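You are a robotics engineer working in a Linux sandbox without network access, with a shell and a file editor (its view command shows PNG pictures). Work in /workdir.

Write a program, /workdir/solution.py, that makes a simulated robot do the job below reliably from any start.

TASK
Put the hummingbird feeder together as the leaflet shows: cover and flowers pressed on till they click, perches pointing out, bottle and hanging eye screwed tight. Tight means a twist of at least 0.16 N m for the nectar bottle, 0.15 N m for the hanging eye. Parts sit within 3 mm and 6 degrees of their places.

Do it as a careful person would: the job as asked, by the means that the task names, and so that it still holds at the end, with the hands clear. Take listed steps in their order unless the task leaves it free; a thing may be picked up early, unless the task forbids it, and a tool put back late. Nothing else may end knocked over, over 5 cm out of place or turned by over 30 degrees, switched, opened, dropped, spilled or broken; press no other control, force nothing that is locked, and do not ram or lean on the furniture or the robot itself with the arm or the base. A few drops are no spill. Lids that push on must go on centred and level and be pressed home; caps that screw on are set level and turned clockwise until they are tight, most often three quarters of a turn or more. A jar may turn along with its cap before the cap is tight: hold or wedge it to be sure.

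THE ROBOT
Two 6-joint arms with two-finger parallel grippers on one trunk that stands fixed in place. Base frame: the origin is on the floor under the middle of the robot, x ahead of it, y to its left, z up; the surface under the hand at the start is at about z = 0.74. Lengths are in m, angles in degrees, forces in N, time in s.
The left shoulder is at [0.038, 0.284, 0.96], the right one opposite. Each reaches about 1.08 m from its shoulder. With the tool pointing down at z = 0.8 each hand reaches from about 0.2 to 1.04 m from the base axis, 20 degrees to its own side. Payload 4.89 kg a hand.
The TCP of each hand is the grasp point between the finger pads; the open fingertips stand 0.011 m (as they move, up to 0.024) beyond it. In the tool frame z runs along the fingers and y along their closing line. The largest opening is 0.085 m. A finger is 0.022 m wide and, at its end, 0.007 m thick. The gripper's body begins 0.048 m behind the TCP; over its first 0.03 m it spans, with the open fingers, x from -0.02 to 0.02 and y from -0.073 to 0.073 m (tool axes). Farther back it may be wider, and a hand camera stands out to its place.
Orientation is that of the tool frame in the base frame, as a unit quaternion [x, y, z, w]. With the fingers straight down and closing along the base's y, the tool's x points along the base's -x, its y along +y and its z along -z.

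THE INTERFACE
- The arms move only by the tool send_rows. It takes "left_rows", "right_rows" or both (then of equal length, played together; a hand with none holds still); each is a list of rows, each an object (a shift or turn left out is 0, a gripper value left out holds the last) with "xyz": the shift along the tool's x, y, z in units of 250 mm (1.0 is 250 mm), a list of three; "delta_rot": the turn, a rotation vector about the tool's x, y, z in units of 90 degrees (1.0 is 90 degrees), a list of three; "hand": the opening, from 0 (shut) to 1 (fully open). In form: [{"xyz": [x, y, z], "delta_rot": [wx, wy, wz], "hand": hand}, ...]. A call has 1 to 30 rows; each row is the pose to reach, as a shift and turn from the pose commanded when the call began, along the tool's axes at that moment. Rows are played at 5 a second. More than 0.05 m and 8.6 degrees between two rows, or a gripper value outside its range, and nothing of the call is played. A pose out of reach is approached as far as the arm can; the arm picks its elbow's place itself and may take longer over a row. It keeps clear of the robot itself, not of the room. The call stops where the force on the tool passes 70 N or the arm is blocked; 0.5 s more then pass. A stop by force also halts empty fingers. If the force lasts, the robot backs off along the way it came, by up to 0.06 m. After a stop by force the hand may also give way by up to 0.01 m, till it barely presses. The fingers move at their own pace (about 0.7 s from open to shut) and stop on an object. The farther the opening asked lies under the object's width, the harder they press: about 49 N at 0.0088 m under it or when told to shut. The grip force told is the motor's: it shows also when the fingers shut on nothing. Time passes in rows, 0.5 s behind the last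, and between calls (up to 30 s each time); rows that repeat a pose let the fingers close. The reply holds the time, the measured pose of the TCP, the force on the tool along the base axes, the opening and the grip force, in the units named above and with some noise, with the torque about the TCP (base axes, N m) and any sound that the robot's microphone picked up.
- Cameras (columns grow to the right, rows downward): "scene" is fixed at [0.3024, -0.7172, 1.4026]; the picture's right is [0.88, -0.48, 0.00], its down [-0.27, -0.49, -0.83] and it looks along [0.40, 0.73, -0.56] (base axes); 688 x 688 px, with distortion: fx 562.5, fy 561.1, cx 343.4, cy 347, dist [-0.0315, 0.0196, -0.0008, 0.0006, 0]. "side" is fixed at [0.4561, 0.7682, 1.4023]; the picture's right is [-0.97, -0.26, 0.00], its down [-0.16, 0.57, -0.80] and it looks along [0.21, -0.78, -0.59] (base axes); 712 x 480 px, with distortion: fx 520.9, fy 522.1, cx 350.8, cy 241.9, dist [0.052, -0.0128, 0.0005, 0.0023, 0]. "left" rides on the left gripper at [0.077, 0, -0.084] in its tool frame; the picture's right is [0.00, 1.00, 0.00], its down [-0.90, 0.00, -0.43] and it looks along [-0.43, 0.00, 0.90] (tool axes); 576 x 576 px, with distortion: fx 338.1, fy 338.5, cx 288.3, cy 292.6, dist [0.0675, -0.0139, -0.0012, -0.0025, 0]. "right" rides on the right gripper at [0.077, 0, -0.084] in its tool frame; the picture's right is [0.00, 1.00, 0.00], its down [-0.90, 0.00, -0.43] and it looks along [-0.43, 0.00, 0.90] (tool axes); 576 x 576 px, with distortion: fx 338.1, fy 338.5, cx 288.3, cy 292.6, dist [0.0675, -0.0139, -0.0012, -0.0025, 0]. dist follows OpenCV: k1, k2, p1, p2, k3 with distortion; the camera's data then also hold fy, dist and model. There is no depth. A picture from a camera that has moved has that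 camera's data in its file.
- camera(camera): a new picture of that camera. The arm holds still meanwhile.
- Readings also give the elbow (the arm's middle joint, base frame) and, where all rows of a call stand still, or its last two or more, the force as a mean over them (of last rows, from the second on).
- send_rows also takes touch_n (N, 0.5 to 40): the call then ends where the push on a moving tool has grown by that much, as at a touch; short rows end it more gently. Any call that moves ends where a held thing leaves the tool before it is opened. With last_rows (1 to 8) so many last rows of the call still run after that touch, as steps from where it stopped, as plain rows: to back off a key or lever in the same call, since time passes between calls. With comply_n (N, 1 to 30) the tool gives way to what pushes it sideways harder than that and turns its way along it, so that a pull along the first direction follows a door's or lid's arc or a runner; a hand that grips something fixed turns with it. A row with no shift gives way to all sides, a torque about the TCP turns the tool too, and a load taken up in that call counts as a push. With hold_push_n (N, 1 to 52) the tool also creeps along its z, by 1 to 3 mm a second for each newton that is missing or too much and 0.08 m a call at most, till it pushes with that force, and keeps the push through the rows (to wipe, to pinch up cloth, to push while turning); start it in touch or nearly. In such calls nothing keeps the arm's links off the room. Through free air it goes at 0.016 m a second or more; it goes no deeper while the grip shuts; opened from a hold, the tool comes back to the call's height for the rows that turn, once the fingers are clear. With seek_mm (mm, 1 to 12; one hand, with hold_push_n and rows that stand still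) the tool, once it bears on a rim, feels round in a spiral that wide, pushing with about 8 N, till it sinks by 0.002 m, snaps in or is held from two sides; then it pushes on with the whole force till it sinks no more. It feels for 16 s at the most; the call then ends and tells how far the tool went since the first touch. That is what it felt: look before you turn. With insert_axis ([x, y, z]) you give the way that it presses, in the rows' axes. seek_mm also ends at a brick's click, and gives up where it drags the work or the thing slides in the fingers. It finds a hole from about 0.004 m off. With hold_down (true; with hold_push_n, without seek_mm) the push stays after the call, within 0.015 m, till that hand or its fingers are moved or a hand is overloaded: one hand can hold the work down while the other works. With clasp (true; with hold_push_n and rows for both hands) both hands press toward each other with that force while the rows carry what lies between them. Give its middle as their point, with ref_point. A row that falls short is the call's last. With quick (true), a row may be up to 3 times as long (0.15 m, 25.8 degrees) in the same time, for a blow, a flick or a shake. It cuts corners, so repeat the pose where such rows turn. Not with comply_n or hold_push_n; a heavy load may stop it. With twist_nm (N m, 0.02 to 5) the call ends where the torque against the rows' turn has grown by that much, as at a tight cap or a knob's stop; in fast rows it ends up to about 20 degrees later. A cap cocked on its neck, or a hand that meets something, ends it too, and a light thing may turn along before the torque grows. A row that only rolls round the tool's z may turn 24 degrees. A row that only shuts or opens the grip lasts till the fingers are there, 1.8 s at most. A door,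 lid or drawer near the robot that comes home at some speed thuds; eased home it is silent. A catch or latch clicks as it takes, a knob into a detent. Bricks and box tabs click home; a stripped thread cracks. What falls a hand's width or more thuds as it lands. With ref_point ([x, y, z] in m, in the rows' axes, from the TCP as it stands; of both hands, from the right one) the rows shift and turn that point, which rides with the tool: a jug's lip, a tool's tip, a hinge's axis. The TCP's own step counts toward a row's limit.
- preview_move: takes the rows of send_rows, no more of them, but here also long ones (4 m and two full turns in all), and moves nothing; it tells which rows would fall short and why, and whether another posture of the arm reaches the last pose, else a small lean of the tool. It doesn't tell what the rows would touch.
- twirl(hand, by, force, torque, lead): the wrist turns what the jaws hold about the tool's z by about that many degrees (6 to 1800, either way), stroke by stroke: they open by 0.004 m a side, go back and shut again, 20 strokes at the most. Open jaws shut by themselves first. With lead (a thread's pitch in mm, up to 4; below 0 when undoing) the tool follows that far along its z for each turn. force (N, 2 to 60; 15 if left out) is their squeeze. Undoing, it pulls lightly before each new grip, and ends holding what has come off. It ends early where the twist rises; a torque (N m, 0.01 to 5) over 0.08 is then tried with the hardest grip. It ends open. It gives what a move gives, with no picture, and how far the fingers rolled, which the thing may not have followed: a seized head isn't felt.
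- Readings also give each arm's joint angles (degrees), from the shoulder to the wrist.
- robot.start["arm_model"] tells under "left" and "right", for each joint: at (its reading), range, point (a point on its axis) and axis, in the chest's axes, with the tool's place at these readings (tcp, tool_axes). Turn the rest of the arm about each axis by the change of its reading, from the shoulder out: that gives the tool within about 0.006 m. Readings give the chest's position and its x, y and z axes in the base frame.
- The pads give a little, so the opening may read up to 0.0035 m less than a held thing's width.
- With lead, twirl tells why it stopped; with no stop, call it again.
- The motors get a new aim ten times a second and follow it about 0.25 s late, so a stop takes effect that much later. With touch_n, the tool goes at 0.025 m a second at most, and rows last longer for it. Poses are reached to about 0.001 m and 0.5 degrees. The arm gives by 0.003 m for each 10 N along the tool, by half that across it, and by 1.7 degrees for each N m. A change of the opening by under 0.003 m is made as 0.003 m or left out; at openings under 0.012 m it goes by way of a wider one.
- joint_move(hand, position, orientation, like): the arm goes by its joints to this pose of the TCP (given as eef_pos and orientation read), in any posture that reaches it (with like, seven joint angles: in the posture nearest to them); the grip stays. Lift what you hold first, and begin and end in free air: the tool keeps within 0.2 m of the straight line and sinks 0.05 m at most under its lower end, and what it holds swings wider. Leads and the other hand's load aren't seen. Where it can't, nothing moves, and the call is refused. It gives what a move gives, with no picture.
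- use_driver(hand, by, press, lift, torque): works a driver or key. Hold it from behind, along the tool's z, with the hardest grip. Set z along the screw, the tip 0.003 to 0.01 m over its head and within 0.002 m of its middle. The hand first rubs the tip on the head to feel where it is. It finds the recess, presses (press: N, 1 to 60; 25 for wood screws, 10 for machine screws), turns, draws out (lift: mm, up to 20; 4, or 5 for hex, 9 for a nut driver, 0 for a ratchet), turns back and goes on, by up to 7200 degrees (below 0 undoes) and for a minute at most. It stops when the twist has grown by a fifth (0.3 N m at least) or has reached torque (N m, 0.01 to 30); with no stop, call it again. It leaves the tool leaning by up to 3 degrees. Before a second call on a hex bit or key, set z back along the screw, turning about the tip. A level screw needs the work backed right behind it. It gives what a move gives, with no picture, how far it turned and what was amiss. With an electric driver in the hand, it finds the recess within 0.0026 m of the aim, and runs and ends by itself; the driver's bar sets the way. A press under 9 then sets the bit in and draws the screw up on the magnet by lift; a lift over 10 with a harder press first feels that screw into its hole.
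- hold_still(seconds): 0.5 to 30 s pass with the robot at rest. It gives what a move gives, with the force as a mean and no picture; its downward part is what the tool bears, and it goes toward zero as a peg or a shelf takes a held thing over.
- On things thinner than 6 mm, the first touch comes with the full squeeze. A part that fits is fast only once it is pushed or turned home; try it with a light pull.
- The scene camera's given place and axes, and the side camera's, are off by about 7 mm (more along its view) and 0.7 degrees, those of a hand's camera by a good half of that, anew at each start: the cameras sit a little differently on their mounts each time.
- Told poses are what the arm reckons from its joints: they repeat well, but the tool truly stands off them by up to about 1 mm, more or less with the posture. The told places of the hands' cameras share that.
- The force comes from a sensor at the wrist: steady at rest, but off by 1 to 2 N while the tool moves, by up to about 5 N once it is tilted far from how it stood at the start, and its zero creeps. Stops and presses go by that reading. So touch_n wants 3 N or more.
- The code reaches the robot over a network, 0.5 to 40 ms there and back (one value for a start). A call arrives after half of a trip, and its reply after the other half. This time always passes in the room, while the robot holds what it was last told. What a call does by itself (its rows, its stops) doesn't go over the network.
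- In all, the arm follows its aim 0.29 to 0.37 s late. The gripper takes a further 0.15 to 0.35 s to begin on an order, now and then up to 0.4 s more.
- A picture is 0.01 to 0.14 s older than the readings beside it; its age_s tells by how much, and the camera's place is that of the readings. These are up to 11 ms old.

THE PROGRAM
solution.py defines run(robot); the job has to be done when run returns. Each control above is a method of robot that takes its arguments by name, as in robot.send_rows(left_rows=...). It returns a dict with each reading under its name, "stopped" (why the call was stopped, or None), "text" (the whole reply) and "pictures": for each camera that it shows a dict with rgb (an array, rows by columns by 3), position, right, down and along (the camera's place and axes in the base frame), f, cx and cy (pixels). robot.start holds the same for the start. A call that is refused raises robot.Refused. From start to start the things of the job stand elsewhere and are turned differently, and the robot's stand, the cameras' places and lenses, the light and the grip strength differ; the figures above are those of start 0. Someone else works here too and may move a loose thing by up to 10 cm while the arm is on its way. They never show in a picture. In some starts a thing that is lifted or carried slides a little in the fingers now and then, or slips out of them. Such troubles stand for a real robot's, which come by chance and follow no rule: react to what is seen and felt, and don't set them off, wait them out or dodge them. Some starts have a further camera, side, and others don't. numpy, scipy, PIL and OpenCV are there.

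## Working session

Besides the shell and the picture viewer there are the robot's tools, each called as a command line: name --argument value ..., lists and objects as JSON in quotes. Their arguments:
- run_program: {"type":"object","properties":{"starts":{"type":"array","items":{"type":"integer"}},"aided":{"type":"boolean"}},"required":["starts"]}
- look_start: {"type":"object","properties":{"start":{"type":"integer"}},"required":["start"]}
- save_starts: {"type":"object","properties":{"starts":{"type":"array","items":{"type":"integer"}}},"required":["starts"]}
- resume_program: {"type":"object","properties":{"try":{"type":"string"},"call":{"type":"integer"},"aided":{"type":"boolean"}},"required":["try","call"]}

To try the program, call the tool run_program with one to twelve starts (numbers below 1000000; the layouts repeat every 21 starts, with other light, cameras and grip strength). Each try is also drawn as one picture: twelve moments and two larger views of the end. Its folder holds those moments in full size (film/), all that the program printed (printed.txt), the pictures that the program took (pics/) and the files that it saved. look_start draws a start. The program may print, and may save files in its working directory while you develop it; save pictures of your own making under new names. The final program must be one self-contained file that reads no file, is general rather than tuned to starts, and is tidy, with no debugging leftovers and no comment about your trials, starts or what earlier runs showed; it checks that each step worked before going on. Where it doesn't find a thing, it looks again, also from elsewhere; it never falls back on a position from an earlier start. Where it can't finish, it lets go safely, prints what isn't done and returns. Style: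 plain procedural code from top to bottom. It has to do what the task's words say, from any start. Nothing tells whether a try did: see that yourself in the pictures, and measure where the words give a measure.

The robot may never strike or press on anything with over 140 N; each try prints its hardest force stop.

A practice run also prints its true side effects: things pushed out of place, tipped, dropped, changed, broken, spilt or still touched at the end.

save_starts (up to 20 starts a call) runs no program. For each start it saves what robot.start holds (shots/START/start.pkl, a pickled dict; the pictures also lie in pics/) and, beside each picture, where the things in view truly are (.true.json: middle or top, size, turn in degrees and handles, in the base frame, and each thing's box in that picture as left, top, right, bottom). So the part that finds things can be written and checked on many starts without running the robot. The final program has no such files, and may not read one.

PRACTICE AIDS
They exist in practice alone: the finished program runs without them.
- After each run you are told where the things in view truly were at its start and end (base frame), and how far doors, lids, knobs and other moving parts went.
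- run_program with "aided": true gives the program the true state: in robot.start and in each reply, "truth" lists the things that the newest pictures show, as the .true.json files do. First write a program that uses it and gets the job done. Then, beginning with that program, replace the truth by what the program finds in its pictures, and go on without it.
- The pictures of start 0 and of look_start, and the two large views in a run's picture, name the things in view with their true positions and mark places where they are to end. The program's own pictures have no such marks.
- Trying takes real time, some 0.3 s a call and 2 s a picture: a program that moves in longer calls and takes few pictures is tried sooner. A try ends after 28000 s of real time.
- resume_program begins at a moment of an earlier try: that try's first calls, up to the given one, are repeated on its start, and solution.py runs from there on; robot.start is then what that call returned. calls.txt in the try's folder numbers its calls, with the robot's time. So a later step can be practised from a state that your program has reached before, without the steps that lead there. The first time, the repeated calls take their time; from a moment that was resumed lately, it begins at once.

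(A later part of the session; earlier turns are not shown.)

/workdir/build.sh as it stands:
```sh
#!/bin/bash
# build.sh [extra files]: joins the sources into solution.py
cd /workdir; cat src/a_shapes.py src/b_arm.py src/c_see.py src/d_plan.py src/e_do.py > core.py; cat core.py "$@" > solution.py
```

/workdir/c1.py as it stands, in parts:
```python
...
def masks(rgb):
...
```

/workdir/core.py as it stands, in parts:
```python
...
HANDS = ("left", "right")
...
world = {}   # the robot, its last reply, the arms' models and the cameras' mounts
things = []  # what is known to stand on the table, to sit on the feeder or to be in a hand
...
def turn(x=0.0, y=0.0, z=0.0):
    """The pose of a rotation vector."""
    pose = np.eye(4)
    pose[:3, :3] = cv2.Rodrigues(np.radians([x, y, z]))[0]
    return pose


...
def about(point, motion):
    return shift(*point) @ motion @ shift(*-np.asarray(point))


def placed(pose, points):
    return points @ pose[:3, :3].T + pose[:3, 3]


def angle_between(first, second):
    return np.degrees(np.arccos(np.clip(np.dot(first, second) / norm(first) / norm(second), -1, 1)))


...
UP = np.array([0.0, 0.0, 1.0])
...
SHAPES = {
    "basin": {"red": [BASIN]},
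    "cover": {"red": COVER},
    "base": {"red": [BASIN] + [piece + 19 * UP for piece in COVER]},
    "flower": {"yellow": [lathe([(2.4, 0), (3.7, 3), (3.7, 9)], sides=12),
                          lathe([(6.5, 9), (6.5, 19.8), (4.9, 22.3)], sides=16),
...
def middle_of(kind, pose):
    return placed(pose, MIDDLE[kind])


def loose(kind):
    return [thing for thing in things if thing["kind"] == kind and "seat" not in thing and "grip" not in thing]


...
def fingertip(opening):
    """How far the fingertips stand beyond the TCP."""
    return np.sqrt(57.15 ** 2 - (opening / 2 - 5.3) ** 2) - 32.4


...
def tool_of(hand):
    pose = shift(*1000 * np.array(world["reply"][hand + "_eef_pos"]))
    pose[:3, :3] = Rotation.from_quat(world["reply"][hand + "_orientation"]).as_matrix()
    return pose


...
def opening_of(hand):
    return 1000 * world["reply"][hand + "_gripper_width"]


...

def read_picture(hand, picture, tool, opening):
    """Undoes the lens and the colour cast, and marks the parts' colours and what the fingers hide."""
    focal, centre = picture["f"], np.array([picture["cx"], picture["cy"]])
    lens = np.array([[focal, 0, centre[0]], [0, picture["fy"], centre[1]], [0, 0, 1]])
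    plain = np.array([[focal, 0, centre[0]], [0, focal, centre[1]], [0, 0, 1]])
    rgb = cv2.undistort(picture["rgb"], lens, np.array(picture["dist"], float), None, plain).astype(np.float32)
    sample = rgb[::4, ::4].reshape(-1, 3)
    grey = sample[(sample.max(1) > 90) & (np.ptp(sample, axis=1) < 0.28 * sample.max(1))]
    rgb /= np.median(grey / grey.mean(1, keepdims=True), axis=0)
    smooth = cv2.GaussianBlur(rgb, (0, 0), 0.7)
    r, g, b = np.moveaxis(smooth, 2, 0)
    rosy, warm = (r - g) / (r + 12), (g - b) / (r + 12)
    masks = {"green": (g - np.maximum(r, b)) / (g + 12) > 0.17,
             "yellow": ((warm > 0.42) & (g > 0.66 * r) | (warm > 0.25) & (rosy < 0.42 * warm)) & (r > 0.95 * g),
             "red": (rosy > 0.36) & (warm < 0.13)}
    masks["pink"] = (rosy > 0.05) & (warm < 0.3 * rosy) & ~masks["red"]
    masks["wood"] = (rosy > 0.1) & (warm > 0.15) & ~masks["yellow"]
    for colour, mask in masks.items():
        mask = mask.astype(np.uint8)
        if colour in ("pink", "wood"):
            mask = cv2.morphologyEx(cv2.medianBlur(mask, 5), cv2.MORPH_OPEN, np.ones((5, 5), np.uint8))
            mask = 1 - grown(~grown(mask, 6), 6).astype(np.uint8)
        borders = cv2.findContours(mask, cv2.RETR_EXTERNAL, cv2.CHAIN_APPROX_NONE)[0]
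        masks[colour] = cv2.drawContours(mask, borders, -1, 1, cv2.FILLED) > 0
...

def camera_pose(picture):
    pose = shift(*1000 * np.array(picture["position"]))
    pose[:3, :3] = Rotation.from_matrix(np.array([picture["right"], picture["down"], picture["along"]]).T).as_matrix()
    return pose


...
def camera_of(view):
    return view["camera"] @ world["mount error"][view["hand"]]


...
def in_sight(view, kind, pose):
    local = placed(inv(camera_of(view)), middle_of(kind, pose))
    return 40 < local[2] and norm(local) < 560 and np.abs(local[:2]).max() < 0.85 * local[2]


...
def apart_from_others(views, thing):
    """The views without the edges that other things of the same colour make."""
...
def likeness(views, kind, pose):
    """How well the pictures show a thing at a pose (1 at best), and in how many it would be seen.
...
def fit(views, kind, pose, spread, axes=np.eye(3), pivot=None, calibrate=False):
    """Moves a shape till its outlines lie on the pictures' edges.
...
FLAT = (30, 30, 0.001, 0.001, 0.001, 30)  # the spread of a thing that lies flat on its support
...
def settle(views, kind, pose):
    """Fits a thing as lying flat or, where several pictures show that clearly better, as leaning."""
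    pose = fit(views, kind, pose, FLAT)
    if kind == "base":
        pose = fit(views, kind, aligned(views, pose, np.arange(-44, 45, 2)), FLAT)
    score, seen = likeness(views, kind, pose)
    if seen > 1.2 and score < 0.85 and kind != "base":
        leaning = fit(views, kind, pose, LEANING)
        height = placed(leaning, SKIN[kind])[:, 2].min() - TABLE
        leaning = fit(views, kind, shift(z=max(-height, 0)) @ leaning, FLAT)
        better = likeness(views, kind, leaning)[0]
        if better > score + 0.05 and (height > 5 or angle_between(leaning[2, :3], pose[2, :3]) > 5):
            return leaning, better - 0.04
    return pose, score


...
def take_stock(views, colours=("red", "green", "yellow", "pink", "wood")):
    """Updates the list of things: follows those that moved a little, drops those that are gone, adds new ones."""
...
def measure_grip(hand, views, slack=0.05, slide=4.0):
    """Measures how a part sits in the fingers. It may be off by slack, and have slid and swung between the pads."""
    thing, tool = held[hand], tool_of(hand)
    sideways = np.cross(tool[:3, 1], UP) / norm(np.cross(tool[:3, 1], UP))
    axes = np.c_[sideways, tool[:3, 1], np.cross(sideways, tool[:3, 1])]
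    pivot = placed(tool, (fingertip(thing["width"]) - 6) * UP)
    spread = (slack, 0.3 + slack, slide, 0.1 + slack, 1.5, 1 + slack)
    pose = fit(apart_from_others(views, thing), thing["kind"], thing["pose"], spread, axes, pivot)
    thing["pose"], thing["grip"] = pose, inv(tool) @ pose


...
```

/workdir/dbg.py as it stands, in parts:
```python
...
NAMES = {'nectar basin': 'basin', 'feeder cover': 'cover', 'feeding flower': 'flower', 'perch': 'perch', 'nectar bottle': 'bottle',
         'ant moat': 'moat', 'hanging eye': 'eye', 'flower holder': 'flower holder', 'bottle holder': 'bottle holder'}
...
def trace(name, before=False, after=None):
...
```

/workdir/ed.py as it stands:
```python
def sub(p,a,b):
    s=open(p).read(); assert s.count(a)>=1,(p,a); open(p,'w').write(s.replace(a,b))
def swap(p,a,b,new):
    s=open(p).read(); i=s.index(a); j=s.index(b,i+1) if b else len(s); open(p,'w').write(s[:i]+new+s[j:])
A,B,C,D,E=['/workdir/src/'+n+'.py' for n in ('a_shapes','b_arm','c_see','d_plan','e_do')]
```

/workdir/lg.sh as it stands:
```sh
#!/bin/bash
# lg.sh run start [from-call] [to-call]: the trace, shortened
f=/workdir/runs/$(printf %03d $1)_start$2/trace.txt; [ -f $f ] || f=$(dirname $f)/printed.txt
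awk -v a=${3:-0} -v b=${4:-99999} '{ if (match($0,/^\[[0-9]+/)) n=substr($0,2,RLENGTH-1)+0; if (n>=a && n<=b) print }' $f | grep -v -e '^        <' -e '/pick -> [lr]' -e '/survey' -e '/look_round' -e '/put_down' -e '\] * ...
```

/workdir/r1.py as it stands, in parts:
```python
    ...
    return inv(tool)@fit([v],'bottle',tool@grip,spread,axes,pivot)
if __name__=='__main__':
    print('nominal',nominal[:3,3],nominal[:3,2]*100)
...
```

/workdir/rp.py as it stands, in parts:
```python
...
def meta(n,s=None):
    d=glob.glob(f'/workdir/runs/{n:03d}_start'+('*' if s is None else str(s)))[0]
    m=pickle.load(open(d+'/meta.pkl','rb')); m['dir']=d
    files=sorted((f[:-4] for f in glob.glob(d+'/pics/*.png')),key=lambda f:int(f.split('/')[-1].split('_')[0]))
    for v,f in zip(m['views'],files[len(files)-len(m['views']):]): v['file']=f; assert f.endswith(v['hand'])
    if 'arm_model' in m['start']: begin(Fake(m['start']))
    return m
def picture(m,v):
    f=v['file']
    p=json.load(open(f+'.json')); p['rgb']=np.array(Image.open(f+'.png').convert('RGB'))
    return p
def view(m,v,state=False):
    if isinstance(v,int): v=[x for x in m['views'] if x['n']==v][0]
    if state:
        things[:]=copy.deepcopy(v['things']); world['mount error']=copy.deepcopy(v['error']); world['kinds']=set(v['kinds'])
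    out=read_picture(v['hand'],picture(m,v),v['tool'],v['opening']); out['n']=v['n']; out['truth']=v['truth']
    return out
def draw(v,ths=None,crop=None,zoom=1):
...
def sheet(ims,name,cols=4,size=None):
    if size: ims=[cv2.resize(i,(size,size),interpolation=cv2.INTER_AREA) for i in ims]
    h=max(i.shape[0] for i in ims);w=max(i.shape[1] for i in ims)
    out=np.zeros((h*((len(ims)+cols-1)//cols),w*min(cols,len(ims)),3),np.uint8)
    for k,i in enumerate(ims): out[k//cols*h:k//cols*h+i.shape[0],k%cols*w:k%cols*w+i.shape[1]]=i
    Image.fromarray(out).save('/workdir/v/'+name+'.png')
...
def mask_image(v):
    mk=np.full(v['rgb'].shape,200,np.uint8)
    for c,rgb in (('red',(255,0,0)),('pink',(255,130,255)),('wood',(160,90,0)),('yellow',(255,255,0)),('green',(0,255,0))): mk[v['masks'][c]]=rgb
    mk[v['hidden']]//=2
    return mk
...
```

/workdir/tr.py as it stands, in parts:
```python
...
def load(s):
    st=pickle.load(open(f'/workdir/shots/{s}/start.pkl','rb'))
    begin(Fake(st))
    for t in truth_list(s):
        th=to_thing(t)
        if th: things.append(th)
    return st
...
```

```bash
cd /workdir && nproc && ls shots | tr '\n' ' ' && cat > r7.py <<'E'
import sys,re
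src=open('/workdir/core.py').read()
from rp import *
import core
from multiprocessing import Pool
np.set_printoptions(precision=1,suppress=True,linewidth=200)
def variant(expr):
    i=src.index('def read_picture'); j=src.index('def camera_pose')
    code=re.sub(r'masks\["pink"\] = .*', 'masks["pink"] = '+expr+' & ~masks["red"]', src[i:j], count=1)
    ns=dict(vars(core)); exec(code,ns); return ns['read_picture']
EX=sys.argv[1:]
def job(item):
    n,s,pose,ns,refn=item
    m=meta(n,s); ref=[v for v in m['views'] if v['n']==refn][0]
    world['mount error']=copy.deepcopy(ref['error']); out=[]
    for e in EX:
        rd=variant(e)
        ws=[rd(v['hand'],picture(m,v),v['tool'],v['opening']) for v in m['views'] if v['n'] in ns]
        things[:]=[t for t in copy.deepcopy(ref['things']) if t['kind']!='bottle']
        take_stock(ws,['pink'])
        b=loose('bottle')
        out.append(' '.join(f"{t['score']:.2f} d{norm(middle_of('bottle',t['pose'])-middle_of('bottle',pose)):.0f} a{angle_between(t['pose'][:3,2],pose[:3,2]):.0f}" for t in b) or 'NONE')
    return s,out
if __name__=='__main__':
    with Pool(4) as p:
        for s,out in p.imap(job,pickle.load(open('r6.pkl','rb'))): print(s,' | '.join(out))
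E
OMP_NUM_THREADS=1 timeout 560 python r7.py "(rosy > 0.05) & (warm < 0.3 * rosy)" "(rosy > 0.05) & (warm < 0.55 * rosy)" "(rosy > 0.05) & (warm < 0.025 + 0.35 * rosy)" "(rosy > 0.045) & (warm < 0.02 + 0.55 * rosy)"
```

```text
2
0 1 10 11 12 13 14 15 16 17 18 19 2 20 3 4 5 6 7 8 9 10 0.84 d0 a0 | 0.85 d0 a0 | 0.85 d0 a0 | 0.86 d0 a0
11 0.81 d0 a0 | 0.83 d0 a0 | 0.84 d0 a0 | 0.85 d0 a1
13 0.81 d0 a0 | 0.85 d0 a0 | 0.85 d0 a0 | 0.87 d0 a0
15 0.77 d0 a0 | 0.80 d0 a0 | 0.79 d0 a0 | 0.79 d5 a7
2 0.83 d0 a0 | 0.85 d0 a0 | 0.84 d0 a0 | 0.85 d0 a0
4 0.76 d0 a0 | 0.84 d0 a0 | 0.85 d0 a0 | 0.67 d10 a179
5 0.65 d0 a0 | 0.82 d2 a3 | 0.84 d2 a3 | 0.86 d2 a3
6 0.81 d0 a0 | 0.83 d0 a0 | 0.82 d0 a0 | 0.82 d0 a0
7 0.83 d0 a0 | 0.85 d0 a0 | 0.85 d0 a0 | 0.85 d0 a0
8 0.71 d0 a0 | 0.80 d2 a2 | 0.81 d2 a1 | 0.81 d2 a2
11 0.81 d0 a0 | 0.84 d0 a0 | 0.84 d0 a0 | 0.86 d0 a1
12 0.64 d0 a0 | 0.81 d1 a0 | 0.83 d0 a1 | 0.85 d0 a0
14 0.80 d0 a0 | 0.87 d1 a1 | 0.87 d1 a1 | 0.88 d1 a1
16 0.71 d0 a0 | 0.76 d5 a1 | 0.66 d13 a177 | 0.74 d2 a2
17 0.82 d0 a0 | 0.84 d0 a0 | 0.84 d0 a0 | 0.86 d0 a0
18 0.80 d0 a0 | 0.87 d0 a0 | 0.87 d0 a0 | 0.89 d0 a0
19 0.78 d0 a0 | 0.85 d0 a0 | 0.86 d0 a0 | 0.87 d0 a0
20 0.83 d0 a0 | 0.84 d0 a0 | 0.84 d0 a0 | 0.86 d0 a0
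25 0.69 d0 a0 | 0.83 d1 a1 | 0.65 d12 a179 | 0.66 d12 a180
28 0.68 d0 a0 | 0.86 d0 a0 | 0.86 d0 a1 | 0.87 d1 a1
31 0.73 d0 a0 | 0.88 d1 a1 | 0.83 d1 a1 | 0.83 d1 a1
34 0.85 d0 a0 | 0.85 d0 a0 | 0.85 d0 a0 | 0.87 d0 a0
39 0.83 d0 a0 | 0.85 d0 a0 | 0.84 d0 a0 | 0.86 d1 a0
41 0.68 d0 a0 | 0.83 d1 a2 | 0.83 d1 a2 | 0.85 d1 a2
42 0.82 d0 a0 | 0.85 d0 a0 | 0.85 d0 a0 | 0.87 d0 a0
43 0.82 d0 a0 | 0.84 d0 a0 | 0.84 d0 a0 | 0.85 d0 a0
44 0.83 d0 a0 | 0.85 d0 a0 | 0.85 d0 a0 | 0.85 d0 a0
45 0.82 d0 a0 | 0.85 d1 a1 | 0.85 d1 a1 | 0.85 d1 a1
48 0.84 d0 a0 | 0.85 d0 a0 | 0.85 d0 a0 | 0.85 d0 a0
50 0.75 d0 a0 | 0.82 d0 a1 | 0.80 d0 a1 | 0.77 d0 a1
51 0.68 d13 a169 | 0.84 d13 a169 | 0.85 d13 a169 | 0.87 d13 a169
52 0.83 d0 a0 | 0.86 d0 a0 | 0.87 d0 a0 | 0.88 d0 a0
54 0.77 d0 a0 | 0.85 d0 a0 | 0.85 d0 a0 | 0.87 d0 a0
211 0.75 d0 a0 | 0.83 d0 a1 | 0.83 d0 a1 | 0.84 d1 a1
212 0.80 d0 a0 | 0.87 d0 a0 | 0.86 d0 a0 | 0.87 d1 a1
215 0.82 d0 a0 | 0.86 d0 a0 | 0.86 d0 a0 | 0.87 d0 a0
216 0.81 d0 a0 | 0.83 d0 a0 | 0.84 d0 a0 | 0.83 d0 a0
217 0.84 d0 a0 | 0.85 d0 a0 | 0.85 d0 a0 | 0.84 d0 a0
218 0.60 d0 a0 | 0.76 d13 a2 | 0.78 d13 a1 | 0.82 d13 a1
219 NONE | 0.80 d1 a1 | 0.81 d1 a1 | 0.84 d1 a1
220 0.80 d0 a0 | 0.87 d0 a0 | 0.87 d0 a1 | 0.88 d0 a1
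222 0.80 d0 a0 | 0.85 d0 a0 | 0.86 d0 a0 | 0.88 d0 a0
225 0.75 d0 a0 | 0.81 d0 a0 | 0.81 d0 a0 | 0.82 d5 a8
228 0.84 d0 a0 | 0.86 d1 a0 | 0.86 d0 a0 | 0.86 d1 a0
230 NONE | 0.80 d1 a1 | 0.83 d1 a1 | 0.85 d1 a1
```

```bash
cd /workdir && cat > q3.py <<'EOF'
from ed import *
sub(C, "(warm < 0.3 * rosy)", "(warm < 0.55 * rosy)")
sub(C, '''    score, seen = likeness(views, kind, pose)
    if seen > 1.2 and score < 0.85 and kind != "base":
''', '''    if kind == "bottle":  # its outline is much the same end for end
        reverse = fit(views, kind, about(middle_of(kind, pose), turn(z=180)) @ pose, FLAT)
        if likeness(views, kind, reverse)[0] > likeness(views, kind, pose)[0] + 0.04:
            pose = reverse
    score, seen = likeness(views, kind, pose)
    if seen > 1.2 and score < 0.85 and kind != "base":
''')
EOF
python q3.py; ./build.sh; sed -i 's/Pool(4)/Pool(2)/' r7.py; OMP_NUM_THREADS=1 timeout 560 python r7.py "(rosy > 0.05) & (warm < 0.55 * rosy)" "(rosy > 0.05) & (warm < 0.025 + 0.35 * rosy)" "(rosy > 0.045) & (warm < 0.02 + 0.55 * rosy)" | grep -E 'NONE|a[0-9]{2}|d[0-9]{2}|0\.[67]|^(4|16|25) '; sed -n 20,60p tr.py
```

```text
15 0.80 d0 a0 | 0.80 d0 a0 | 0.79 d5 a7
4 0.84 d0 a0 | 0.85 d0 a0 | 0.85 d0 a0
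16 0.76 d5 a1 | 0.74 d2 a2 | 0.74 d2 a2
25 0.83 d1 a1 | 0.84 d1 a1 | 0.86 d1 a1
50 0.82 d0 a1 | 0.80 d0 a1 | 0.77 d0 a1
51 0.84 d13 a169 | 0.85 d13 a169 | 0.87 d13 a169
218 0.76 d13 a2 | 0.78 d13 a1 | 0.82 d13 a1
    else: pose=turn(z=t['yaw'])
    pose=shift(*c-middle_of(k,pose))@pose
    low=placed(pose,SKIN[k])[:,2].min()
    if k not in('bottle',): pose=shift(z=TABLE-low)@pose
    return {'kind':k,'pose':pose}
class Fake:
    class Refused(Exception): pass
    def __init__(s,start): s.start=start
def load(s):
    st=pickle.load(open(f'/workdir/shots/{s}/start.pkl','rb'))
    begin(Fake(st))
    for t in truth_list(s):
        th=to_thing(t)
        if th: things.append(th)
    return st
if __name__=='__main__':
    from collections import Counter
    for s in range(21):
        load(s);print(s,dict(Counter(t['kind'] for t in things)), set(t['name'] for t in truth_list(s))-set(NAMES))
```

save_starts --starts '[300,301,302,303,304,305,306,307,308,309,310,311,312,313,314,315,316,317,318,319]'

```text
shots/300: start.pkl, pics/000_scene.true.json, pics/000_right.true.json, pics/000_left.true.json, pics/000_side.true.json
shots/301: start.pkl, pics/000_scene.true.json, pics/000_right.true.json, pics/000_left.true.json, pics/000_side.true.json
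shots/302: start.pkl, pics/000_scene.true.json, pics/000_right.true.json, pics/000_left.true.json, pics/000_side.true.json
shots/303: start.pkl, pics/000_scene.true.json, pics/000_right.true.json, pics/000_left.true.json, pics/000_side.true.json
shots/304: start.pkl, pics/000_scene.true.json, pics/000_right.true.json, pics/000_left.true.json, pics/000_side.true.json
shots/305: start.pkl, pics/000_scene.true.json, pics/000_right.true.json, pics/000_left.true.json, pics/000_side.true.json
shots/306: start.pkl, pics/000_scene.true.json, pics/000_right.true.json, pics/000_left.true.json, pics/000_side.true.json
shots/307: start.pkl, pics/000_scene.true.json, pics/000_right.true.json, pics/000_left.true.json, pics/000_side.true.json
shots/308: start.pkl, pics/000_scene.true.json, pics/000_right.true.json, pics/000_left.true.json, pics/000_side.true.json
shots/309: start.pkl, pics/000_scene.true.json, pics/000_right.true.json, pics/000_left.true.json, pics/000_side.true.json
shots/310: start.pkl, pics/000_scene.true.json, pics/000_right.true.json, pics/000_left.true.json, pics/000_side.true.json
shots/311: start.pkl, pics/000_scene.true.json, pics/000_right.true.json, pics/000_left.true.json, pics/000_side.true.json
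shots/312: start.pkl, pics/000_scene.true.json, pics/000_right.true.json, pics/000_left.true.json, pics/000_side.true.json
shots/313: start.pkl, pics/000_scene.true.json, pics/000_right.true.json, pics/000_left.true.json, pics/000_side.true.json
shots/314: start.pkl, pics/000_scene.true.json, pics/000_right.true.json, pics/000_left.true.json, pics/000_side.true.json
shots/315: start.pkl, pics/000_scene.true.json, pics/000_right.true.json, pics/000_left.true.json, pics/000_side.true.json
shots/316: start.pkl, pics/000_scene.true.json, pics/000_right.true.json, pics/000_left.true.json, pics/000_side.true.json
shots/317: start.pkl, pics/000_scene.true.json, pics/000_right.true.json, pics/000_left.true.json, pics/000_side.true.json
shots/318: start.pkl, pics/000_scene.true.json, pics/000_right.true.json, pics/000_left.true.json, pics/000_side.true.json
shots/319: start.pkl, pics/000_scene.true.json, pics/000_right.true.json, pics/000_left.true.json, pics/000_side.true.json
```

```bash
cd /workdir && cat > r8.py <<'E'
from rp import *
import sys
from multiprocessing import Pool
def job(s):
    st=load(s); out=[]
    for h in HANDS:
        v=read_picture(h,st['pictures'][h],tool_of(h),opening_of(h))
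        for t in list(things):
            k=t['kind']
            if not in_sight(v,k,t['pose']): continue
            p=fit([v],k,t['pose'],FLAT); sc,seen=likeness([v],k,p)
            if seen>0.9 and norm(middle_of(k,p)-camera_of(v)[:3,3])<500: out.append((k,round(sc,2),s,h[0],middle_of(k,p)[:2].round().astype(int).tolist()))
    return out
if __name__=='__main__':
    ss=sorted(int(x) for x in __import__('os').listdir('shots'))
    with Pool(2) as p: res=sum(p.map(job,ss),[])
    for k in SHAPES:
        r=sorted((x for x in res if x[0]==k),key=lambda x:x[1])
        if r: print(k,len(r),'median',r[len(r)//2][1],[(float(x[1]),)+x[2:] for x in r[:4]])
E
OMP_NUM_THREADS=1 python r8.py; python - <<'E'
import pickle,numpy as np
for n,s,pose,ns,r in pickle.load(open('/workdir/r6.pkl','rb')):
    if s in (51,219): print(s,np.degrees(np.arctan2(pose[1,2],pose[0,2])).round())
E
```

```text
basin 4 median 0.97 [(0.94, 306, 'r', [784, -30]), (0.95, 17, 'l', [615, 14]), (0.97, 301, 'r', [772, -68]), (0.98, 4, 'r', [696, 35])]
cover 12 median 0.95 [(0.77, 307, 'l', [893, 220]), (0.84, 2, 'l', [834, 155]), (0.85, 314, 'l', [900, 114]), (0.91, 5, 'l', [887, 178])]
flower 81 median 0.89 [(0.65, 11, 'r', [780, -243]), (0.73, 305, 'r', [782, -245]), (0.73, 307, 'r', [855, -153]), (0.77, 2, 'l', [696, 38])]
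perch 123 median 0.79 [(0.62, 15, 'l', [627, 105]), (0.64, 15, 'l', [771, 403]), (0.67, 1, 'l', [717, 92]), (0.67, 18, 'l', [838, 386])]
bottle 14 median 0.85 [(0.23, 4, 'r', [795, -275]), (0.24, 5, 'r', [793, -441]), (0.24, 319, 'r', [794, -278]), (0.76, 3, 'r', [606, -283])]
moat 20 median 0.95 [(0.87, 307, 'l', [702, -48]), (0.9, 19, 'r', [624, -139]), (0.9, 316, 'r', [931, -340]), (0.92, 303, 'r', [849, -207])]
eye 17 median 0.9 [(0.83, 306, 'r', [834, -152]), (0.84, 2, 'r', [834, -179]), (0.84, 15, 'r', [821, -206]), (0.85, 312, 'r', [648, -147])]
flower holder 27 median 0.93 [(0.86, 19, 'r', [764, -317]), (0.86, 307, 'r', [753, -217]), (0.88, 306, 'r', [748, -215]), (0.89, 315, 'r', [753, -271])]
bottle holder 3 median 0.93 [(0.92, 20, 'r', [937, -210]), (0.93, 2, 'r', [933, -217]), (0.94, 1, 'r', [940, -160])]
51 155.0
219 -37.0
```

save_starts --starts '[320,321,322,323,324,325,326,327,328,329,330,331,332,333,334,335,336,337,338,339]'

```text
shots/320: start.pkl, pics/000_scene.true.json, pics/000_right.true.json, pics/000_left.true.json, pics/000_side.true.json
shots/321: start.pkl, pics/000_scene.true.json, pics/000_right.true.json, pics/000_left.true.json, pics/000_side.true.json
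shots/322: start.pkl, pics/000_scene.true.json, pics/000_right.true.json, pics/000_left.true.json, pics/000_side.true.json
shots/323: start.pkl, pics/000_scene.true.json, pics/000_right.true.json, pics/000_left.true.json, pics/000_side.true.json
shots/324: start.pkl, pics/000_scene.true.json, pics/000_right.true.json, pics/000_left.true.json, pics/000_side.true.json
shots/325: start.pkl, pics/000_scene.true.json, pics/000_right.true.json, pics/000_left.true.json, pics/000_side.true.json
shots/326: start.pkl, pics/000_scene.true.json, pics/000_right.true.json, pics/000_left.true.json, pics/000_side.true.json
shots/327: start.pkl, pics/000_scene.true.json, pics/000_right.true.json, pics/000_left.true.json, pics/000_side.true.json
shots/328: start.pkl, pics/000_scene.true.json, pics/000_right.true.json, pics/000_left.true.json, pics/000_side.true.json
shots/329: start.pkl, pics/000_scene.true.json, pics/000_right.true.json, pics/000_left.true.json, pics/000_side.true.json
shots/330: start.pkl, pics/000_scene.true.json, pics/000_right.true.json, pics/000_left.true.json, pics/000_side.true.json
shots/331: start.pkl, pics/000_scene.true.json, pics/000_right.true.json, pics/000_left.true.json, pics/000_side.true.json
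shots/332: start.pkl, pics/000_scene.true.json, pics/000_right.true.json, pics/000_left.true.json, pics/000_side.true.json
shots/333: start.pkl, pics/000_scene.true.json, pics/000_right.true.json, pics/000_left.true.json, pics/000_side.true.json
shots/334: start.pkl, pics/000_scene.true.json, pics/000_right.true.json, pics/000_left.true.json, pics/000_side.true.json
shots/335: start.pkl, pics/000_scene.true.json, pics/000_right.true.json, pics/000_left.true.json, pics/000_side.true.json
shots/336: start.pkl, pics/000_scene.true.json, pics/000_right.true.json, pics/000_left.true.json, pics/000_side.true.json
shots/337: start.pkl, pics/000_scene.true.json, pics/000_right.true.json, pics/000_left.true.json, pics/000_side.true.json
shots/338: start.pkl, pics/000_scene.true.json, pics/000_right.true.json, pics/000_left.true.json, pics/000_side.true.json
shots/339: start.pkl, pics/000_scene.true.json, pics/000_right.true.json, pics/000_left.true.json, pics/000_side.true.json
```

save_starts --starts '[340,341,342,343,344,345,346,347,348,349,350,351,352,353,354,355,356,357,358,359]'

```text
shots/340: start.pkl, pics/000_scene.true.json, pics/000_right.true.json, pics/000_left.true.json, pics/000_side.true.json
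shots/341: start.pkl, pics/000_scene.true.json, pics/000_right.true.json, pics/000_left.true.json, pics/000_side.true.json
shots/342: start.pkl, pics/000_scene.true.json, pics/000_right.true.json, pics/000_left.true.json, pics/000_side.true.json
shots/343: start.pkl, pics/000_scene.true.json, pics/000_right.true.json, pics/000_left.true.json, pics/000_side.true.json
shots/344: start.pkl, pics/000_scene.true.json, pics/000_right.true.json, pics/000_left.true.json, pics/000_side.true.json
shots/345: start.pkl, pics/000_scene.true.json, pics/000_right.true.json, pics/000_left.true.json, pics/000_side.true.json
shots/346: start.pkl, pics/000_scene.true.json, pics/000_right.true.json, pics/000_left.true.json, pics/000_side.true.json
shots/347: start.pkl, pics/000_scene.true.json, pics/000_right.true.json, pics/000_left.true.json, pics/000_side.true.json
shots/348: start.pkl, pics/000_scene.true.json, pics/000_right.true.json, pics/000_left.true.json, pics/000_side.true.json
shots/349: start.pkl, pics/000_scene.true.json, pics/000_right.true.json, pics/000_left.true.json, pics/000_side.true.json
shots/350: start.pkl, pics/000_scene.true.json, pics/000_right.true.json, pics/000_left.true.json, pics/000_side.true.json
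shots/351: start.pkl, pics/000_scene.true.json, pics/000_right.true.json, pics/000_left.true.json, pics/000_side.true.json
shots/352: start.pkl, pics/000_scene.true.json, pics/000_right.true.json, pics/000_left.true.json, pics/000_side.true.json
shots/353: start.pkl, pics/000_scene.true.json, pics/000_right.true.json, pics/000_left.true.json, pics/000_side.true.json
shots/354: start.pkl, pics/000_scene.true.json, pics/000_right.true.json, pics/000_left.true.json, pics/000_side.true.json
shots/355: start.pkl, pics/000_scene.true.json, pics/000_right.true.json, pics/000_left.true.json, pics/000_side.true.json
shots/356: start.pkl, pics/000_scene.true.json, pics/000_right.true.json, pics/000_left.true.json, pics/000_side.true.json
shots/357: start.pkl, pics/000_scene.true.json, pics/000_right.true.json, pics/000_left.true.json, pics/000_side.true.json
shots/358: start.pkl, pics/000_scene.true.json, pics/000_right.true.json, pics/000_left.true.json, pics/000_side.true.json
shots/359: start.pkl, pics/000_scene.true.json, pics/000_right.true.json, pics/000_left.true.json, pics/000_side.true.json
```

```bash
cd /workdir && python - <<'E'
s=open('r8.py').read()
s=s.replace("p=fit([v],k,t['pose'],FLAT); sc,seen=likeness([v],k,p)","""c=middle_of(k,t['pose'])
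            ps=[fit([v],k,about(c,turn(z=a))@t['pose'],FLAT) for a in (range(0,360,30) if k=='bottle' else [0])]
            p=max(ps,key=lambda p:likeness([v],k,p)[0]); sc,seen=likeness([v],k,p)""").replace("seen>0.9","seen>0.8").replace("<500","<540")
open('r8.py','w').write(s)
E
OMP_NUM_THREADS=1 python r8.py
```

```text
basin 36 median 0.97 [(0.81, 19, 'r', [873, -89]), (0.86, 4, 'l', [703, 28]), (0.87, 345, 'r', [911, -52]), (0.93, 357, 'r', [717, -37])]
cover 42 median 0.95 [(0.77, 307, 'l', [893, 220]), (0.81, 358, 'l', [909, 181]), (0.84, 2, 'l', [834, 155]), (0.85, 314, 'l', [900, 114])]
flower 236 median 0.89 [(0.61, 2, 'r', [770, -450]), (0.62, 326, 'r', [775, -250]), (0.65, 11, 'r', [780, -243]), (0.71, 307, 'r', [939, -417])]
perch 282 median 0.78 [(0.58, 3, 'r', [719, -23]), (0.62, 15, 'l', [627, 105]), (0.63, 337, 'l', [725, 389]), (0.64, 15, 'l', [771, 403])]
bottle 40 median 0.87 [(0.76, 3, 'r', [606, -283]), (0.77, 1, 'l', [704, -36]), (0.77, 355, 'r', [868, -426]), (0.8, 12, 'r', [935, -231])]
moat 52 median 0.95 [(0.87, 307, 'l', [702, -48]), (0.87, 331, 'r', [907, -489]), (0.88, 323, 'r', [886, -284]), (0.9, 19, 'r', [624, -139])]
eye 48 median 0.88 [(0.76, 319, 'r', [835, -226]), (0.79, 337, 'r', [843, -150]), (0.8, 4, 'r', [835, -231]), (0.83, 306, 'r', [834, -152])]
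flower holder 80 median 0.93 [(0.85, 352, 'r', [756, -315]), (0.86, 19, 'r', [764, -317]), (0.86, 307, 'r', [753, -217]), (0.88, 3, 'r', [756, -216])]
bottle holder 15 median 0.94 [(0.88, 342, 'r', [936, -211]), (0.9, 327, 'r', [964, -166]), (0.9, 339, 'r', [942, -162]), (0.9, 352, 'r', [949, -260])]
```

```bash
cd /workdir && python - <<'E'
import re,glob,collections,numpy as np
L=collections.defaultdict(list)
for f in sorted(glob.glob('runs/0[346]0_start*/trace.txt')):
    s=f.split('/')[1]
    for l in open(f):
        m=re.search(r'follow <(\w+) .*-> (\w+) like\[([-\d.]+), ([\d.]+)\]',l)
        if m and m[2]=='True': L[m[1]].append((float(m[3]),s[:3]+s[9:]))
for k,v in L.items():
    v.sort(); print(k,len(v),'med',v[len(v)//2][0],v[:5])
E
for s in 211 212 216 218 219 220 222 225 228 215 217; do echo "== $s: mounts $(grep -c '=== MOUNT' runs/060_start$s/trace.txt)"; ./lg.sh 60 $s 44 | grep -e '-> False' -e '-> None *$' -e '!!' -e look_round -e survey -e 'sits' | grep -v -e screw_by -e forget -e 'snap' -e click -e '/site_basin' -e '/calibrate' | cut -c1-150 | head -8; done
```

```text
basin 72 med 0.99 [(0.96, '04051'), (0.96, '060211'), (0.97, '03011'), (0.97, '03012'), (0.97, '03014')]
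cover 35 med 0.89 [(0.79, '03014'), (0.82, '060222'), (0.85, '03019'), (0.85, '060217'), (0.86, '060215')]
base 978 med 0.95 [(0.85, '060222'), (0.87, '060222'), (0.87, '060222'), (0.88, '03019'), (0.88, '060222')]
flower 151 med 0.86 [(0.77, '060217'), (0.79, '03011'), (0.81, '03014'), (0.81, '03025'), (0.81, '060218')]
perch 143 med 0.89 [(0.81, '04054'), (0.81, '04054'), (0.82, '04054'), (0.83, '03016'), (0.83, '03025')]
bottle 36 med 0.82 [(0.62, '03018'), (0.66, '060219'), (0.67, '03028'), (0.7, '04045'), (0.7, '060218')]
moat 36 med 0.99 [(0.96, '04054'), (0.97, '03012'), (0.97, '060225'), (0.98, '03016'), (0.98, '03020')]
eye 37 med 0.95 [(0.92, '04039'), (0.93, '03034'), (0.93, '04042'), (0.93, '04043'), (0.93, '04052')]
== 211: mounts 12
[50|96s] take right <basin [874.6 -23.5 754.]> 3 -> False opening 0.0
[52|98s] look_round [874.6 -23.5 750.]
[58|111s] /pick -> None 
[114|232s] !! stopped in row 4 (left hand): the held thing left the tool; the commanded pose is now the measured one []
[313|657s] sits <perch [614.8 73.4 771.1] z[0.06, -0.09, 0.99]> [0.65, 1.0]
[313|657s] sits <perch [640.6 195.5 771.1] z[0.09, 0.06, 0.99]> [0.58, 0.33]
[424|896s] sits <perch [614.2 77.9 771.1] z[0.06, -0.08, 0.99]> [0.63, 0.99]
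[424|896s] sits <perch [630.4 201.6 771.1] z[0.08, 0.06, 0.99]> [0.61, 0.63]
== 212: mounts 12
[47|92s] look_round [877.9 -37.2 750.]
[53|104s] follow <basin [877.9 -37.2 754.]> -> False like[0.0, 0.48]
[53|104s] /pick -> None 
[108|216s] !! stopped in row 3 (left hand): the held thing left the tool; the commanded pose is now the measured one []
[143|277s] !! stopped in row 12 (left hand): the force on the tool changed by as much as was asked; the commanded pose now lies on the row's line, as 
[175|338s] !! stopped in row 16 (right hand): the force on the tool changed by as much as was asked; the commanded pose now lies on the row's line, as
[304|618s] sits <flower [600.3 -142.8 775.2]> [0.53, 1.0]
[431|880s] sits <flower [599.5 -143. 775.2]> [0.47, 1.0]
== 216: mounts 13
[105|199s] !! stopped in row 4 (left hand): the held thing left the tool; the commanded pose is now the measured one []
[235|440s] /pick -> None 
== 218: mounts 13
[102|201s] !! stopped in row 4 (left hand): the held thing left the tool; the commanded pose is now the measured one []
[239|467s] look_round [960.3 -190.4 750.]
[245|479s] follow <bottle [960.3 -190.4 768.] z[0.66, 0.75, 0.0]> -> False like[0.66, 0.97]
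[245|479s] /pick -> None 
== 219: mounts 14
[91|173s] take left <cover [861.2 139.4 754.]> 38 -> False opening 0.0
[93|176s] look_round [861.2 139.4 750.]
[99|187s] /pick -> None 
[129|239s] !! stopped in row 3 (left hand): the held thing left the tool; the commanded pose is now the measured one []
[268|516s] survey 0
[285|538s] survey 50
[306|576s] look_round [700.6 -201.2 750.]
[313|594s] follow <bottle [700.6 -201.2 768.] z[0.79, -0.61, 0.0]> -> False like[0.58, 1.0]
== 220: mounts 13
[102|187s] !! stopped in row 4 (left hand): the held thing left the tool; the commanded pose is now the measured one []
[335|668s] /pick -> None 
== 222: mounts 12
[58|98s] look_round [791.9 -21.7 750.]
[65|116s] follow <basin [791.9 -21.7 754.]> -> False like[0.0, 0.63]
[65|116s] /pick -> None 
[125|232s] !! stopped in row 4 (left hand): the held thing left the tool; the commanded pose is now the measured one []
== 225: mounts 12
[101|187s] !! stopped in row 4 (left hand): the held thing left the tool; the commanded pose is now the measured one []
== 228: mounts 12
[101|186s] !! stopped in row 4 (left hand): the held thing left the tool; the commanded pose is now the measured one []
[133|246s] !! stopped in row 16 (right hand): the force on the tool changed by as much as was asked; the commanded pose now lies on the row's line, as
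[175|373s] !! stopped in row 12 (left hand): the force on the tool changed by as much as was asked; the commanded pose now lies on the row's line, as 
== 215: mounts 13
[105|202s] !! stopped in row 4 (left hand): the held thing left the tool; the commanded pose is now the measured one []
[239|456s] /insert -> None 
[243|467s] look_round [700. 120. 750.]
== 217: mounts 13
[97|174s] !! stopped in row 4 (left hand): the held thing left the tool; the commanded pose is now the measured one []
[151|270s] !! stopped in row 12 (right hand): the force on the tool changed by as much as was asked; the commanded pose now lies on the row's line, as
[243|477s] /pick -> None 
```

```bash
cd /workdir && ./lg.sh 60 216 230 246 | head -12; echo; ./lg.sh 60 217 238 250 | head -10; echo; ./lg.sh 60 220 330 342 | head -12; echo; ./lg.sh 60 215 232 262 | head -24
```

```text
[230|430s] take left <perch [989.9 -7.6 754.]> 12 -> True opening 12.0
[231|432s] put_down left
[233|437s] lower left [678.8 -44.8 740.] 2.00 -> -0.48 load[6.4, 0.02]
[235|440s] /pick -> None 
[235|440s] === MOUNT perch cpu 21 
[235|440s] plan_pick 1 1 (right <perch [670. -60. 754.]> pinch(w12 low0 l0) 28) 0.1s
[238|450s] follow <perch [672.6 -61.1 754.]> -> True like[0.92, 1.0]
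[241|456s] take right <perch [672.6 -61.1 754.]> 12 -> True opening 12.0
[244|461s] measure_grip perch moved [-0.1 -0.9 -0.2] [0. -1.3 0.] [0.86, 0.68] 
[244|461s] follow <base [593.3 112.3 763.5]> -> True like[0.97, 0.75]
[246|467s] lower right [527.5 136. 759.] 1.20 4.00 -> 0.87 load[0.6, 0.01]
[246|467s] /insert -> [0. 70. 19.] 

[238|461s] put_down left
[241|474s] lower left [623.7 60.9 768.] 2.00 -> -0.56 load[1.1, 0.14]
[243|477s] /pick -> None 
[243|477s] === MOUNT bottle cpu 26 
[243|477s] plan_pick 1 24 (left <bottle [640. 0. 768.] z[0.26, -0.97, -0.0]> pinch(w56 low1 l90) 72) 0.1s
[245|480s] follow <bottle [639.7 4.6 768.] z[0.28, -0.96, -0.0]> -> True like[0.75, 0.98]
[245|480s] forget <bottle [639.7 4.6 768.] z[0.28, -0.96, -0.0]> -> None 
[248|486s] take left <bottle [639.6 5.2 768.] z[0.28, -0.96, -0.0]> 56 -> True opening 56.4
[249|488s] hand_over left

[330|657s] take left <eye [959.2 123.9 747.2] z[0.74, 0.65, -0.14]> 45.70 -> True opening 45.6
[331|658s] put_down left
[333|665s] lower left [754.5 34.5 750.3] 2.00 -> 0.15 load[-0.3, -0.02]
[335|668s] /pick -> None 
[335|668s] === MOUNT eye cpu 24 
[335|668s] plan_pick 1 24 (right <eye [770. 50. 747.2] z[0.7, 0.7, -0.14]> pinch(w16 low1 l75) 32) 0.1s
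[338|679s] follow <eye [771.8 48.3 747.2] z[0.7, 0.7, -0.14]> -> True like[0.93, 0.99]
[341|685s] take right <eye [771.8 48.3 747.2] z[0.7, 0.7, -0.14]> 16 -> True opening 16.0
[342|687s] hand_over right

[233|446s] take left <perch [864.3 365.3 754.]> 12 -> True opening 12.0
[236|452s] measure_grip perch moved [-0.1 0.1 -6.6] [-0. -0.3 0.1] [0.19, 0.44] 
[236|452s] follow <base [563.2 -7.4 763.5]> -> True like[0.93, 0.78]
[238|455s] lower left [493.2 -5.3 759.] 1.20 4.00 -> 18.47 load[0.6, 0.0]
[239|456s] /insert -> None 
[239|456s] put_down left
[241|464s] lower left [684.8 128.8 740.] 2.00 -> 6.67 load[0.6, 0.02]
[243|467s] forget <perch [700. 120. 754.]> -> None 
[243|467s] forget <perch [700. 120. 754.]> -> None 
[243|467s] look_round [700. 120. 750.]
[249|477s] add <perch [699. 120.4 754.]> -> True 0.83
[249|477s] === MOUNT perch cpu 23 
[249|477s] plan_pick 1 1 (left <perch [699. 120.4 754.]> pinch(w12 low0 l0) 28) 0.1s
[251|484s] follow <perch [699. 120.3 754.]> -> True like[0.9, 0.99]
[254|490s] take left <perch [699. 120.3 754.]> 12 -> True opening 12.0
[257|497s] measure_grip perch moved [-0. 0.1 -0.1] [-0. 0. -0.2] [0.3, 0.57] 
[257|497s] follow <base [563. -7.6 763.5]> -> True like[0.9, 0.77]
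[259|503s] lower left [493. -5. 759.] 1.20 4.00 -> 0.18 load[0.1, 0.0]
[259|503s] /insert -> [-70. 0. 19.] 
```

```bash
cd /workdir && python - <<'E'
from rp import *
m=meta(60,215); ims=[]
ns=[v['n'] for v in m['views'] if 'insert' in v['stack'] and any(t['kind']=='perch' and 'grip' in t for t in v['things'])]
print(ns)
for n in (ns[0],236,257):
    v=view(m,n,True); c=(190,250,390,450)
    ims+=[draw(v,None,c,2),cv2.resize(mask_image(v)[250:450,190:390],None,fx=2,fy=2)]
sheet(ims[0::2]+ims[1::2],'a',3)
E
grep -h "measure_grip perch" runs/060_start*/trace.txt | sed -E 's/.*\] \[([-0-9.]+), ([0-9.]+)\].*/\1/' | sort -n | head -12 | tr '\n' ' '
```

```text
[192, 207, 222, 236, 257]
0.19 0.3 0.38 0.42 0.44 0.47 0.47 0.5 0.54 0.73 0.74 0.8 
```

View /workdir/v/a.png

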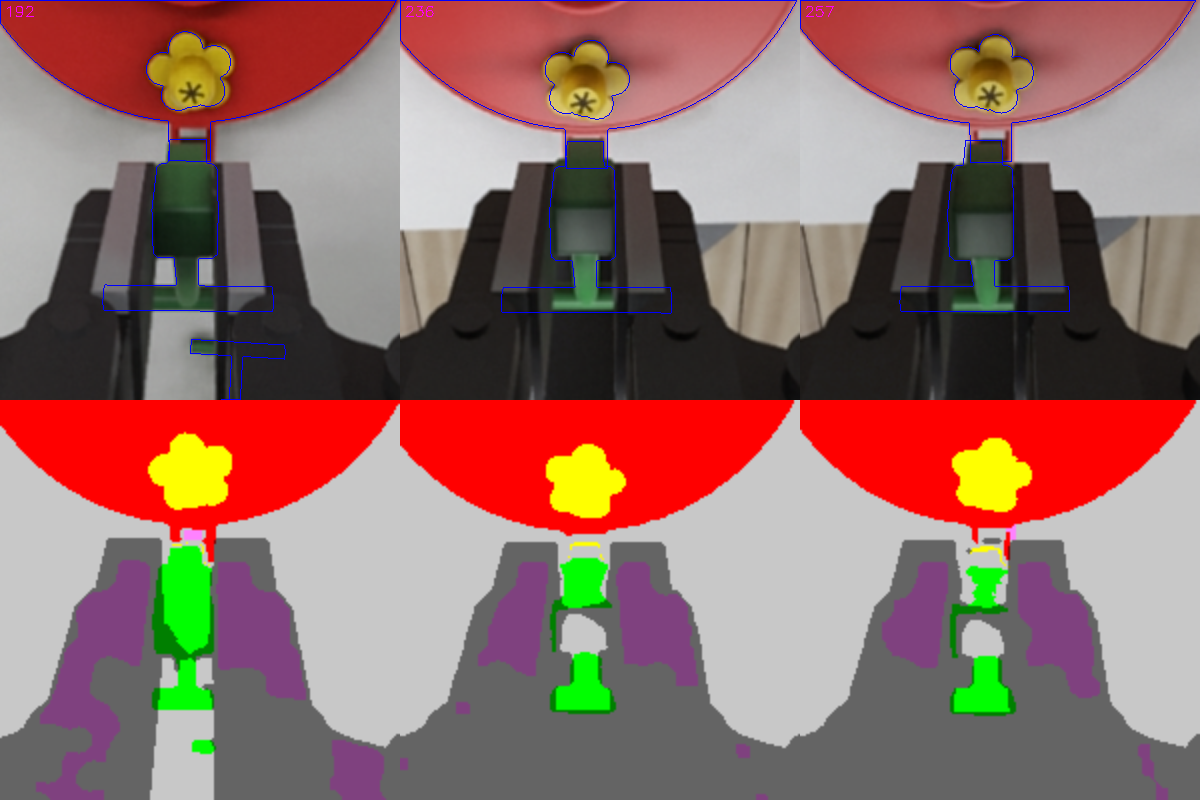

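```bash
cd /workdir && cat > r9.py <<'E'
from rp import *
from multiprocessing import Pool
np.set_printoptions(precision=1,suppress=True,linewidth=200)
def job(d):
    n,s=int(d[5:8]),int(d.split('start')[1])
    try: m=meta(n,s)
    except Exception: return []
    out=[]
    for x in m['views']:
        if 'insert' not in x['stack'] or 'look_round' in x['stack']: continue
        v=view(m,x,True); ts=[t for t in things if 'grip' in t]
        if not ts: continue
        t=ts[0]; k=t['kind']; tool=v['tool']; slack=1 if k=='bottle' else .05
        sideways = np.cross(tool[:3, 1], UP) / norm(np.cross(tool[:3, 1], UP))
        axes = np.c_[sideways, tool[:3, 1], np.cross(sideways, tool[:3, 1])]
        pivot = placed(tool, (fingertip(t['width']) - 6) * UP)
        p=fit(apart_from_others([v],t),k,t['pose'],(slack,.3+slack,4,.1+slack,1.5,1+slack),axes,pivot)
        a,b=likeness([v],k,t['pose'])[0],likeness([v],k,p)[0]
        tr=[y for y in (v['truth'] or []) if NAMES.get(y['name'])==k]
        err=lambda p: min([round(float(norm(np.array(y['centre'])*1000-middle_of(k,p))),1) for y in tr]+[99])
        out.append((k,n,s,x['n'],round(float(a),2),round(float(b),2),(inv(tool)@p-t['grip'])[:3,3].round(1).tolist(),err(t['pose']),err(p)))
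    return out
if __name__=='__main__':
    with Pool(2) as p: res=sum(p.map(job,sorted(glob.glob('runs/0[346]0_start*'))),[])
    print(len(res))
    for r in res:
        if r[5]<r[4]-0.03 or r[5]<0.56 or norm(r[6])>4: print(*r)
E
OMP_NUM_THREADS=1 python r9.py
```

```text
491
flower 30 11 138 0.94 0.9 [0.0, -0.1, -0.4] 1.2 1.0
perch 30 11 268 0.35 0.39 [0.5, 0.5, -0.3] 1.1 0.5
cover 30 12 121 0.78 0.89 [0.2, 0.9, 6.4] 7.0 1.4
perch 30 12 247 0.29 0.53 [0.3, -0.3, 3.6] 2.7 1.6
perch 30 12 252 0.5 0.5 [-0.0, 0.1, 0.6] 2.0 2.5
perch 30 12 257 0.53 0.53 [0.0, -0.0, -0.0] 2.2 2.2
perch 30 12 299 0.37 0.91 [0.5, 0.4, 4.8] 3.8 2.7
flower 30 16 172 0.54 0.74 [-1.6, 0.3, 4.9] 1.0 5.6
bottle 30 16 273 0.46 0.46 [0.1, -0.0, -0.5] 0.8 0.4
perch 30 18 270 0.47 0.5 [0.1, 0.4, 1.0] 1.2 0.9
bottle 30 20 264 0.52 0.54 [1.7, -0.8, 0.4] 0.5 2.0
eye 30 25 398 0.9 0.97 [-0.2, -0.2, -4.6] 1.3 4.3
bottle 30 28 273 0.48 0.48 [-0.2, -0.1, 0.3] 1.0 1.0
bottle 30 31 276 0.36 0.36 [-0.3, -0.6, -0.1] 2.2 2.1
moat 30 31 325 0.38 0.3 [-0.1, 1.6, -11.0] 35.3 25.1
perch 30 34 232 0.63 0.89 [-1.5, 1.5, 4.2] 3.6 2.0
bottle 30 34 259 0.55 0.55 [0.3, -0.2, 0.1] 0.8 1.0
bottle 40 41 282 0.48 0.46 [0.7, -1.0, -1.6] 1.9 0.7
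perch 40 43 227 0.37 0.38 [-0.0, -0.6, 0.6] 0.8 0.6
perch 40 43 256 0.28 0.47 [0.3, -0.4, -2.7] 0.7 3.0
eye 40 43 385 0.37 0.99 [0.7, -0.7, 9.2] 5.4 4.8
perch 40 44 214 0.24 0.45 [-0.1, 0.0, -2.2] 1.2 2.2
perch 40 45 205 0.42 0.45 [-0.2, 0.2, 0.2] 0.6 0.7
bottle 40 45 260 0.4 0.4 [-0.5, -0.8, -0.1] 0.9 0.5
perch 40 50 256 0.45 0.44 [0.1, -0.2, -1.6] 1.2 1.7
eye 40 50 360 0.75 0.97 [-0.0, -0.1, 4.2] 0.6 4.0
perch 40 51 235 0.18 0.18 [0.0, -0.0, -0.0] 0.9 0.9
bottle 40 52 260 0.55 0.55 [0.4, 0.5, -0.7] 1.1 1.2
perch 40 54 247 0.3 0.38 [0.1, 0.4, -2.0] 0.4 1.9
perch 60 211 235 0.43 0.47 [0.2, 0.5, -0.6] 99 99
bottle 60 211 277 0.56 0.55 [0.0, -0.3, -1.0] 99 99
perch 60 212 219 0.38 0.44 [0.1, -0.1, -0.6] 99 99
perch 60 215 236 0.48 0.19 [-0.2, 0.1, -6.5] 99 99
perch 60 215 257 0.31 0.3 [-0.0, 0.1, -0.1] 99 99
flower 60 216 133 0.9 0.84 [-0.1, -0.1, -0.3] 99 99
eye 60 216 358 0.62 0.99 [0.3, -0.2, 4.6] 99 99
bottle 60 217 263 0.49 0.5 [0.4, -0.1, 0.2] 99 99
flower 60 219 160 0.93 0.89 [0.0, -0.3, -0.4] 99 99
perch 60 219 232 0.3 0.38 [0.8, -0.4, 0.4] 99 99
perch 60 219 247 0.47 0.47 [0.1, -0.1, 0.2] 99 99
perch 60 222 237 0.32 0.42 [-0.1, -0.5, -0.6] 99 99
perch 60 222 252 0.42 0.5 [0.0, 0.0, -1.2] 99 99
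flower 60 225 171 0.98 0.92 [-0.0, 0.0, -0.3] 99 99
perch 60 228 232 0.51 0.54 [0.1, 0.5, -0.1] 99 99
```

```bash
cd /workdir && cat > q3.py <<'EOF'
from ed import *
sub(E, '''    thing["pose"], thing["grip"] = pose, inv(tool) @ pose
''', '''    if likeness(views, thing["kind"], pose)[0] > likeness(views, thing["kind"], thing["pose"])[0] - 0.15:
        thing["pose"], thing["grip"] = pose, inv(tool) @ pose
''')
EOF
python q3.py; ./build.sh dbg.py; awk 'length>120' core.py
```

```text
(no output)
```

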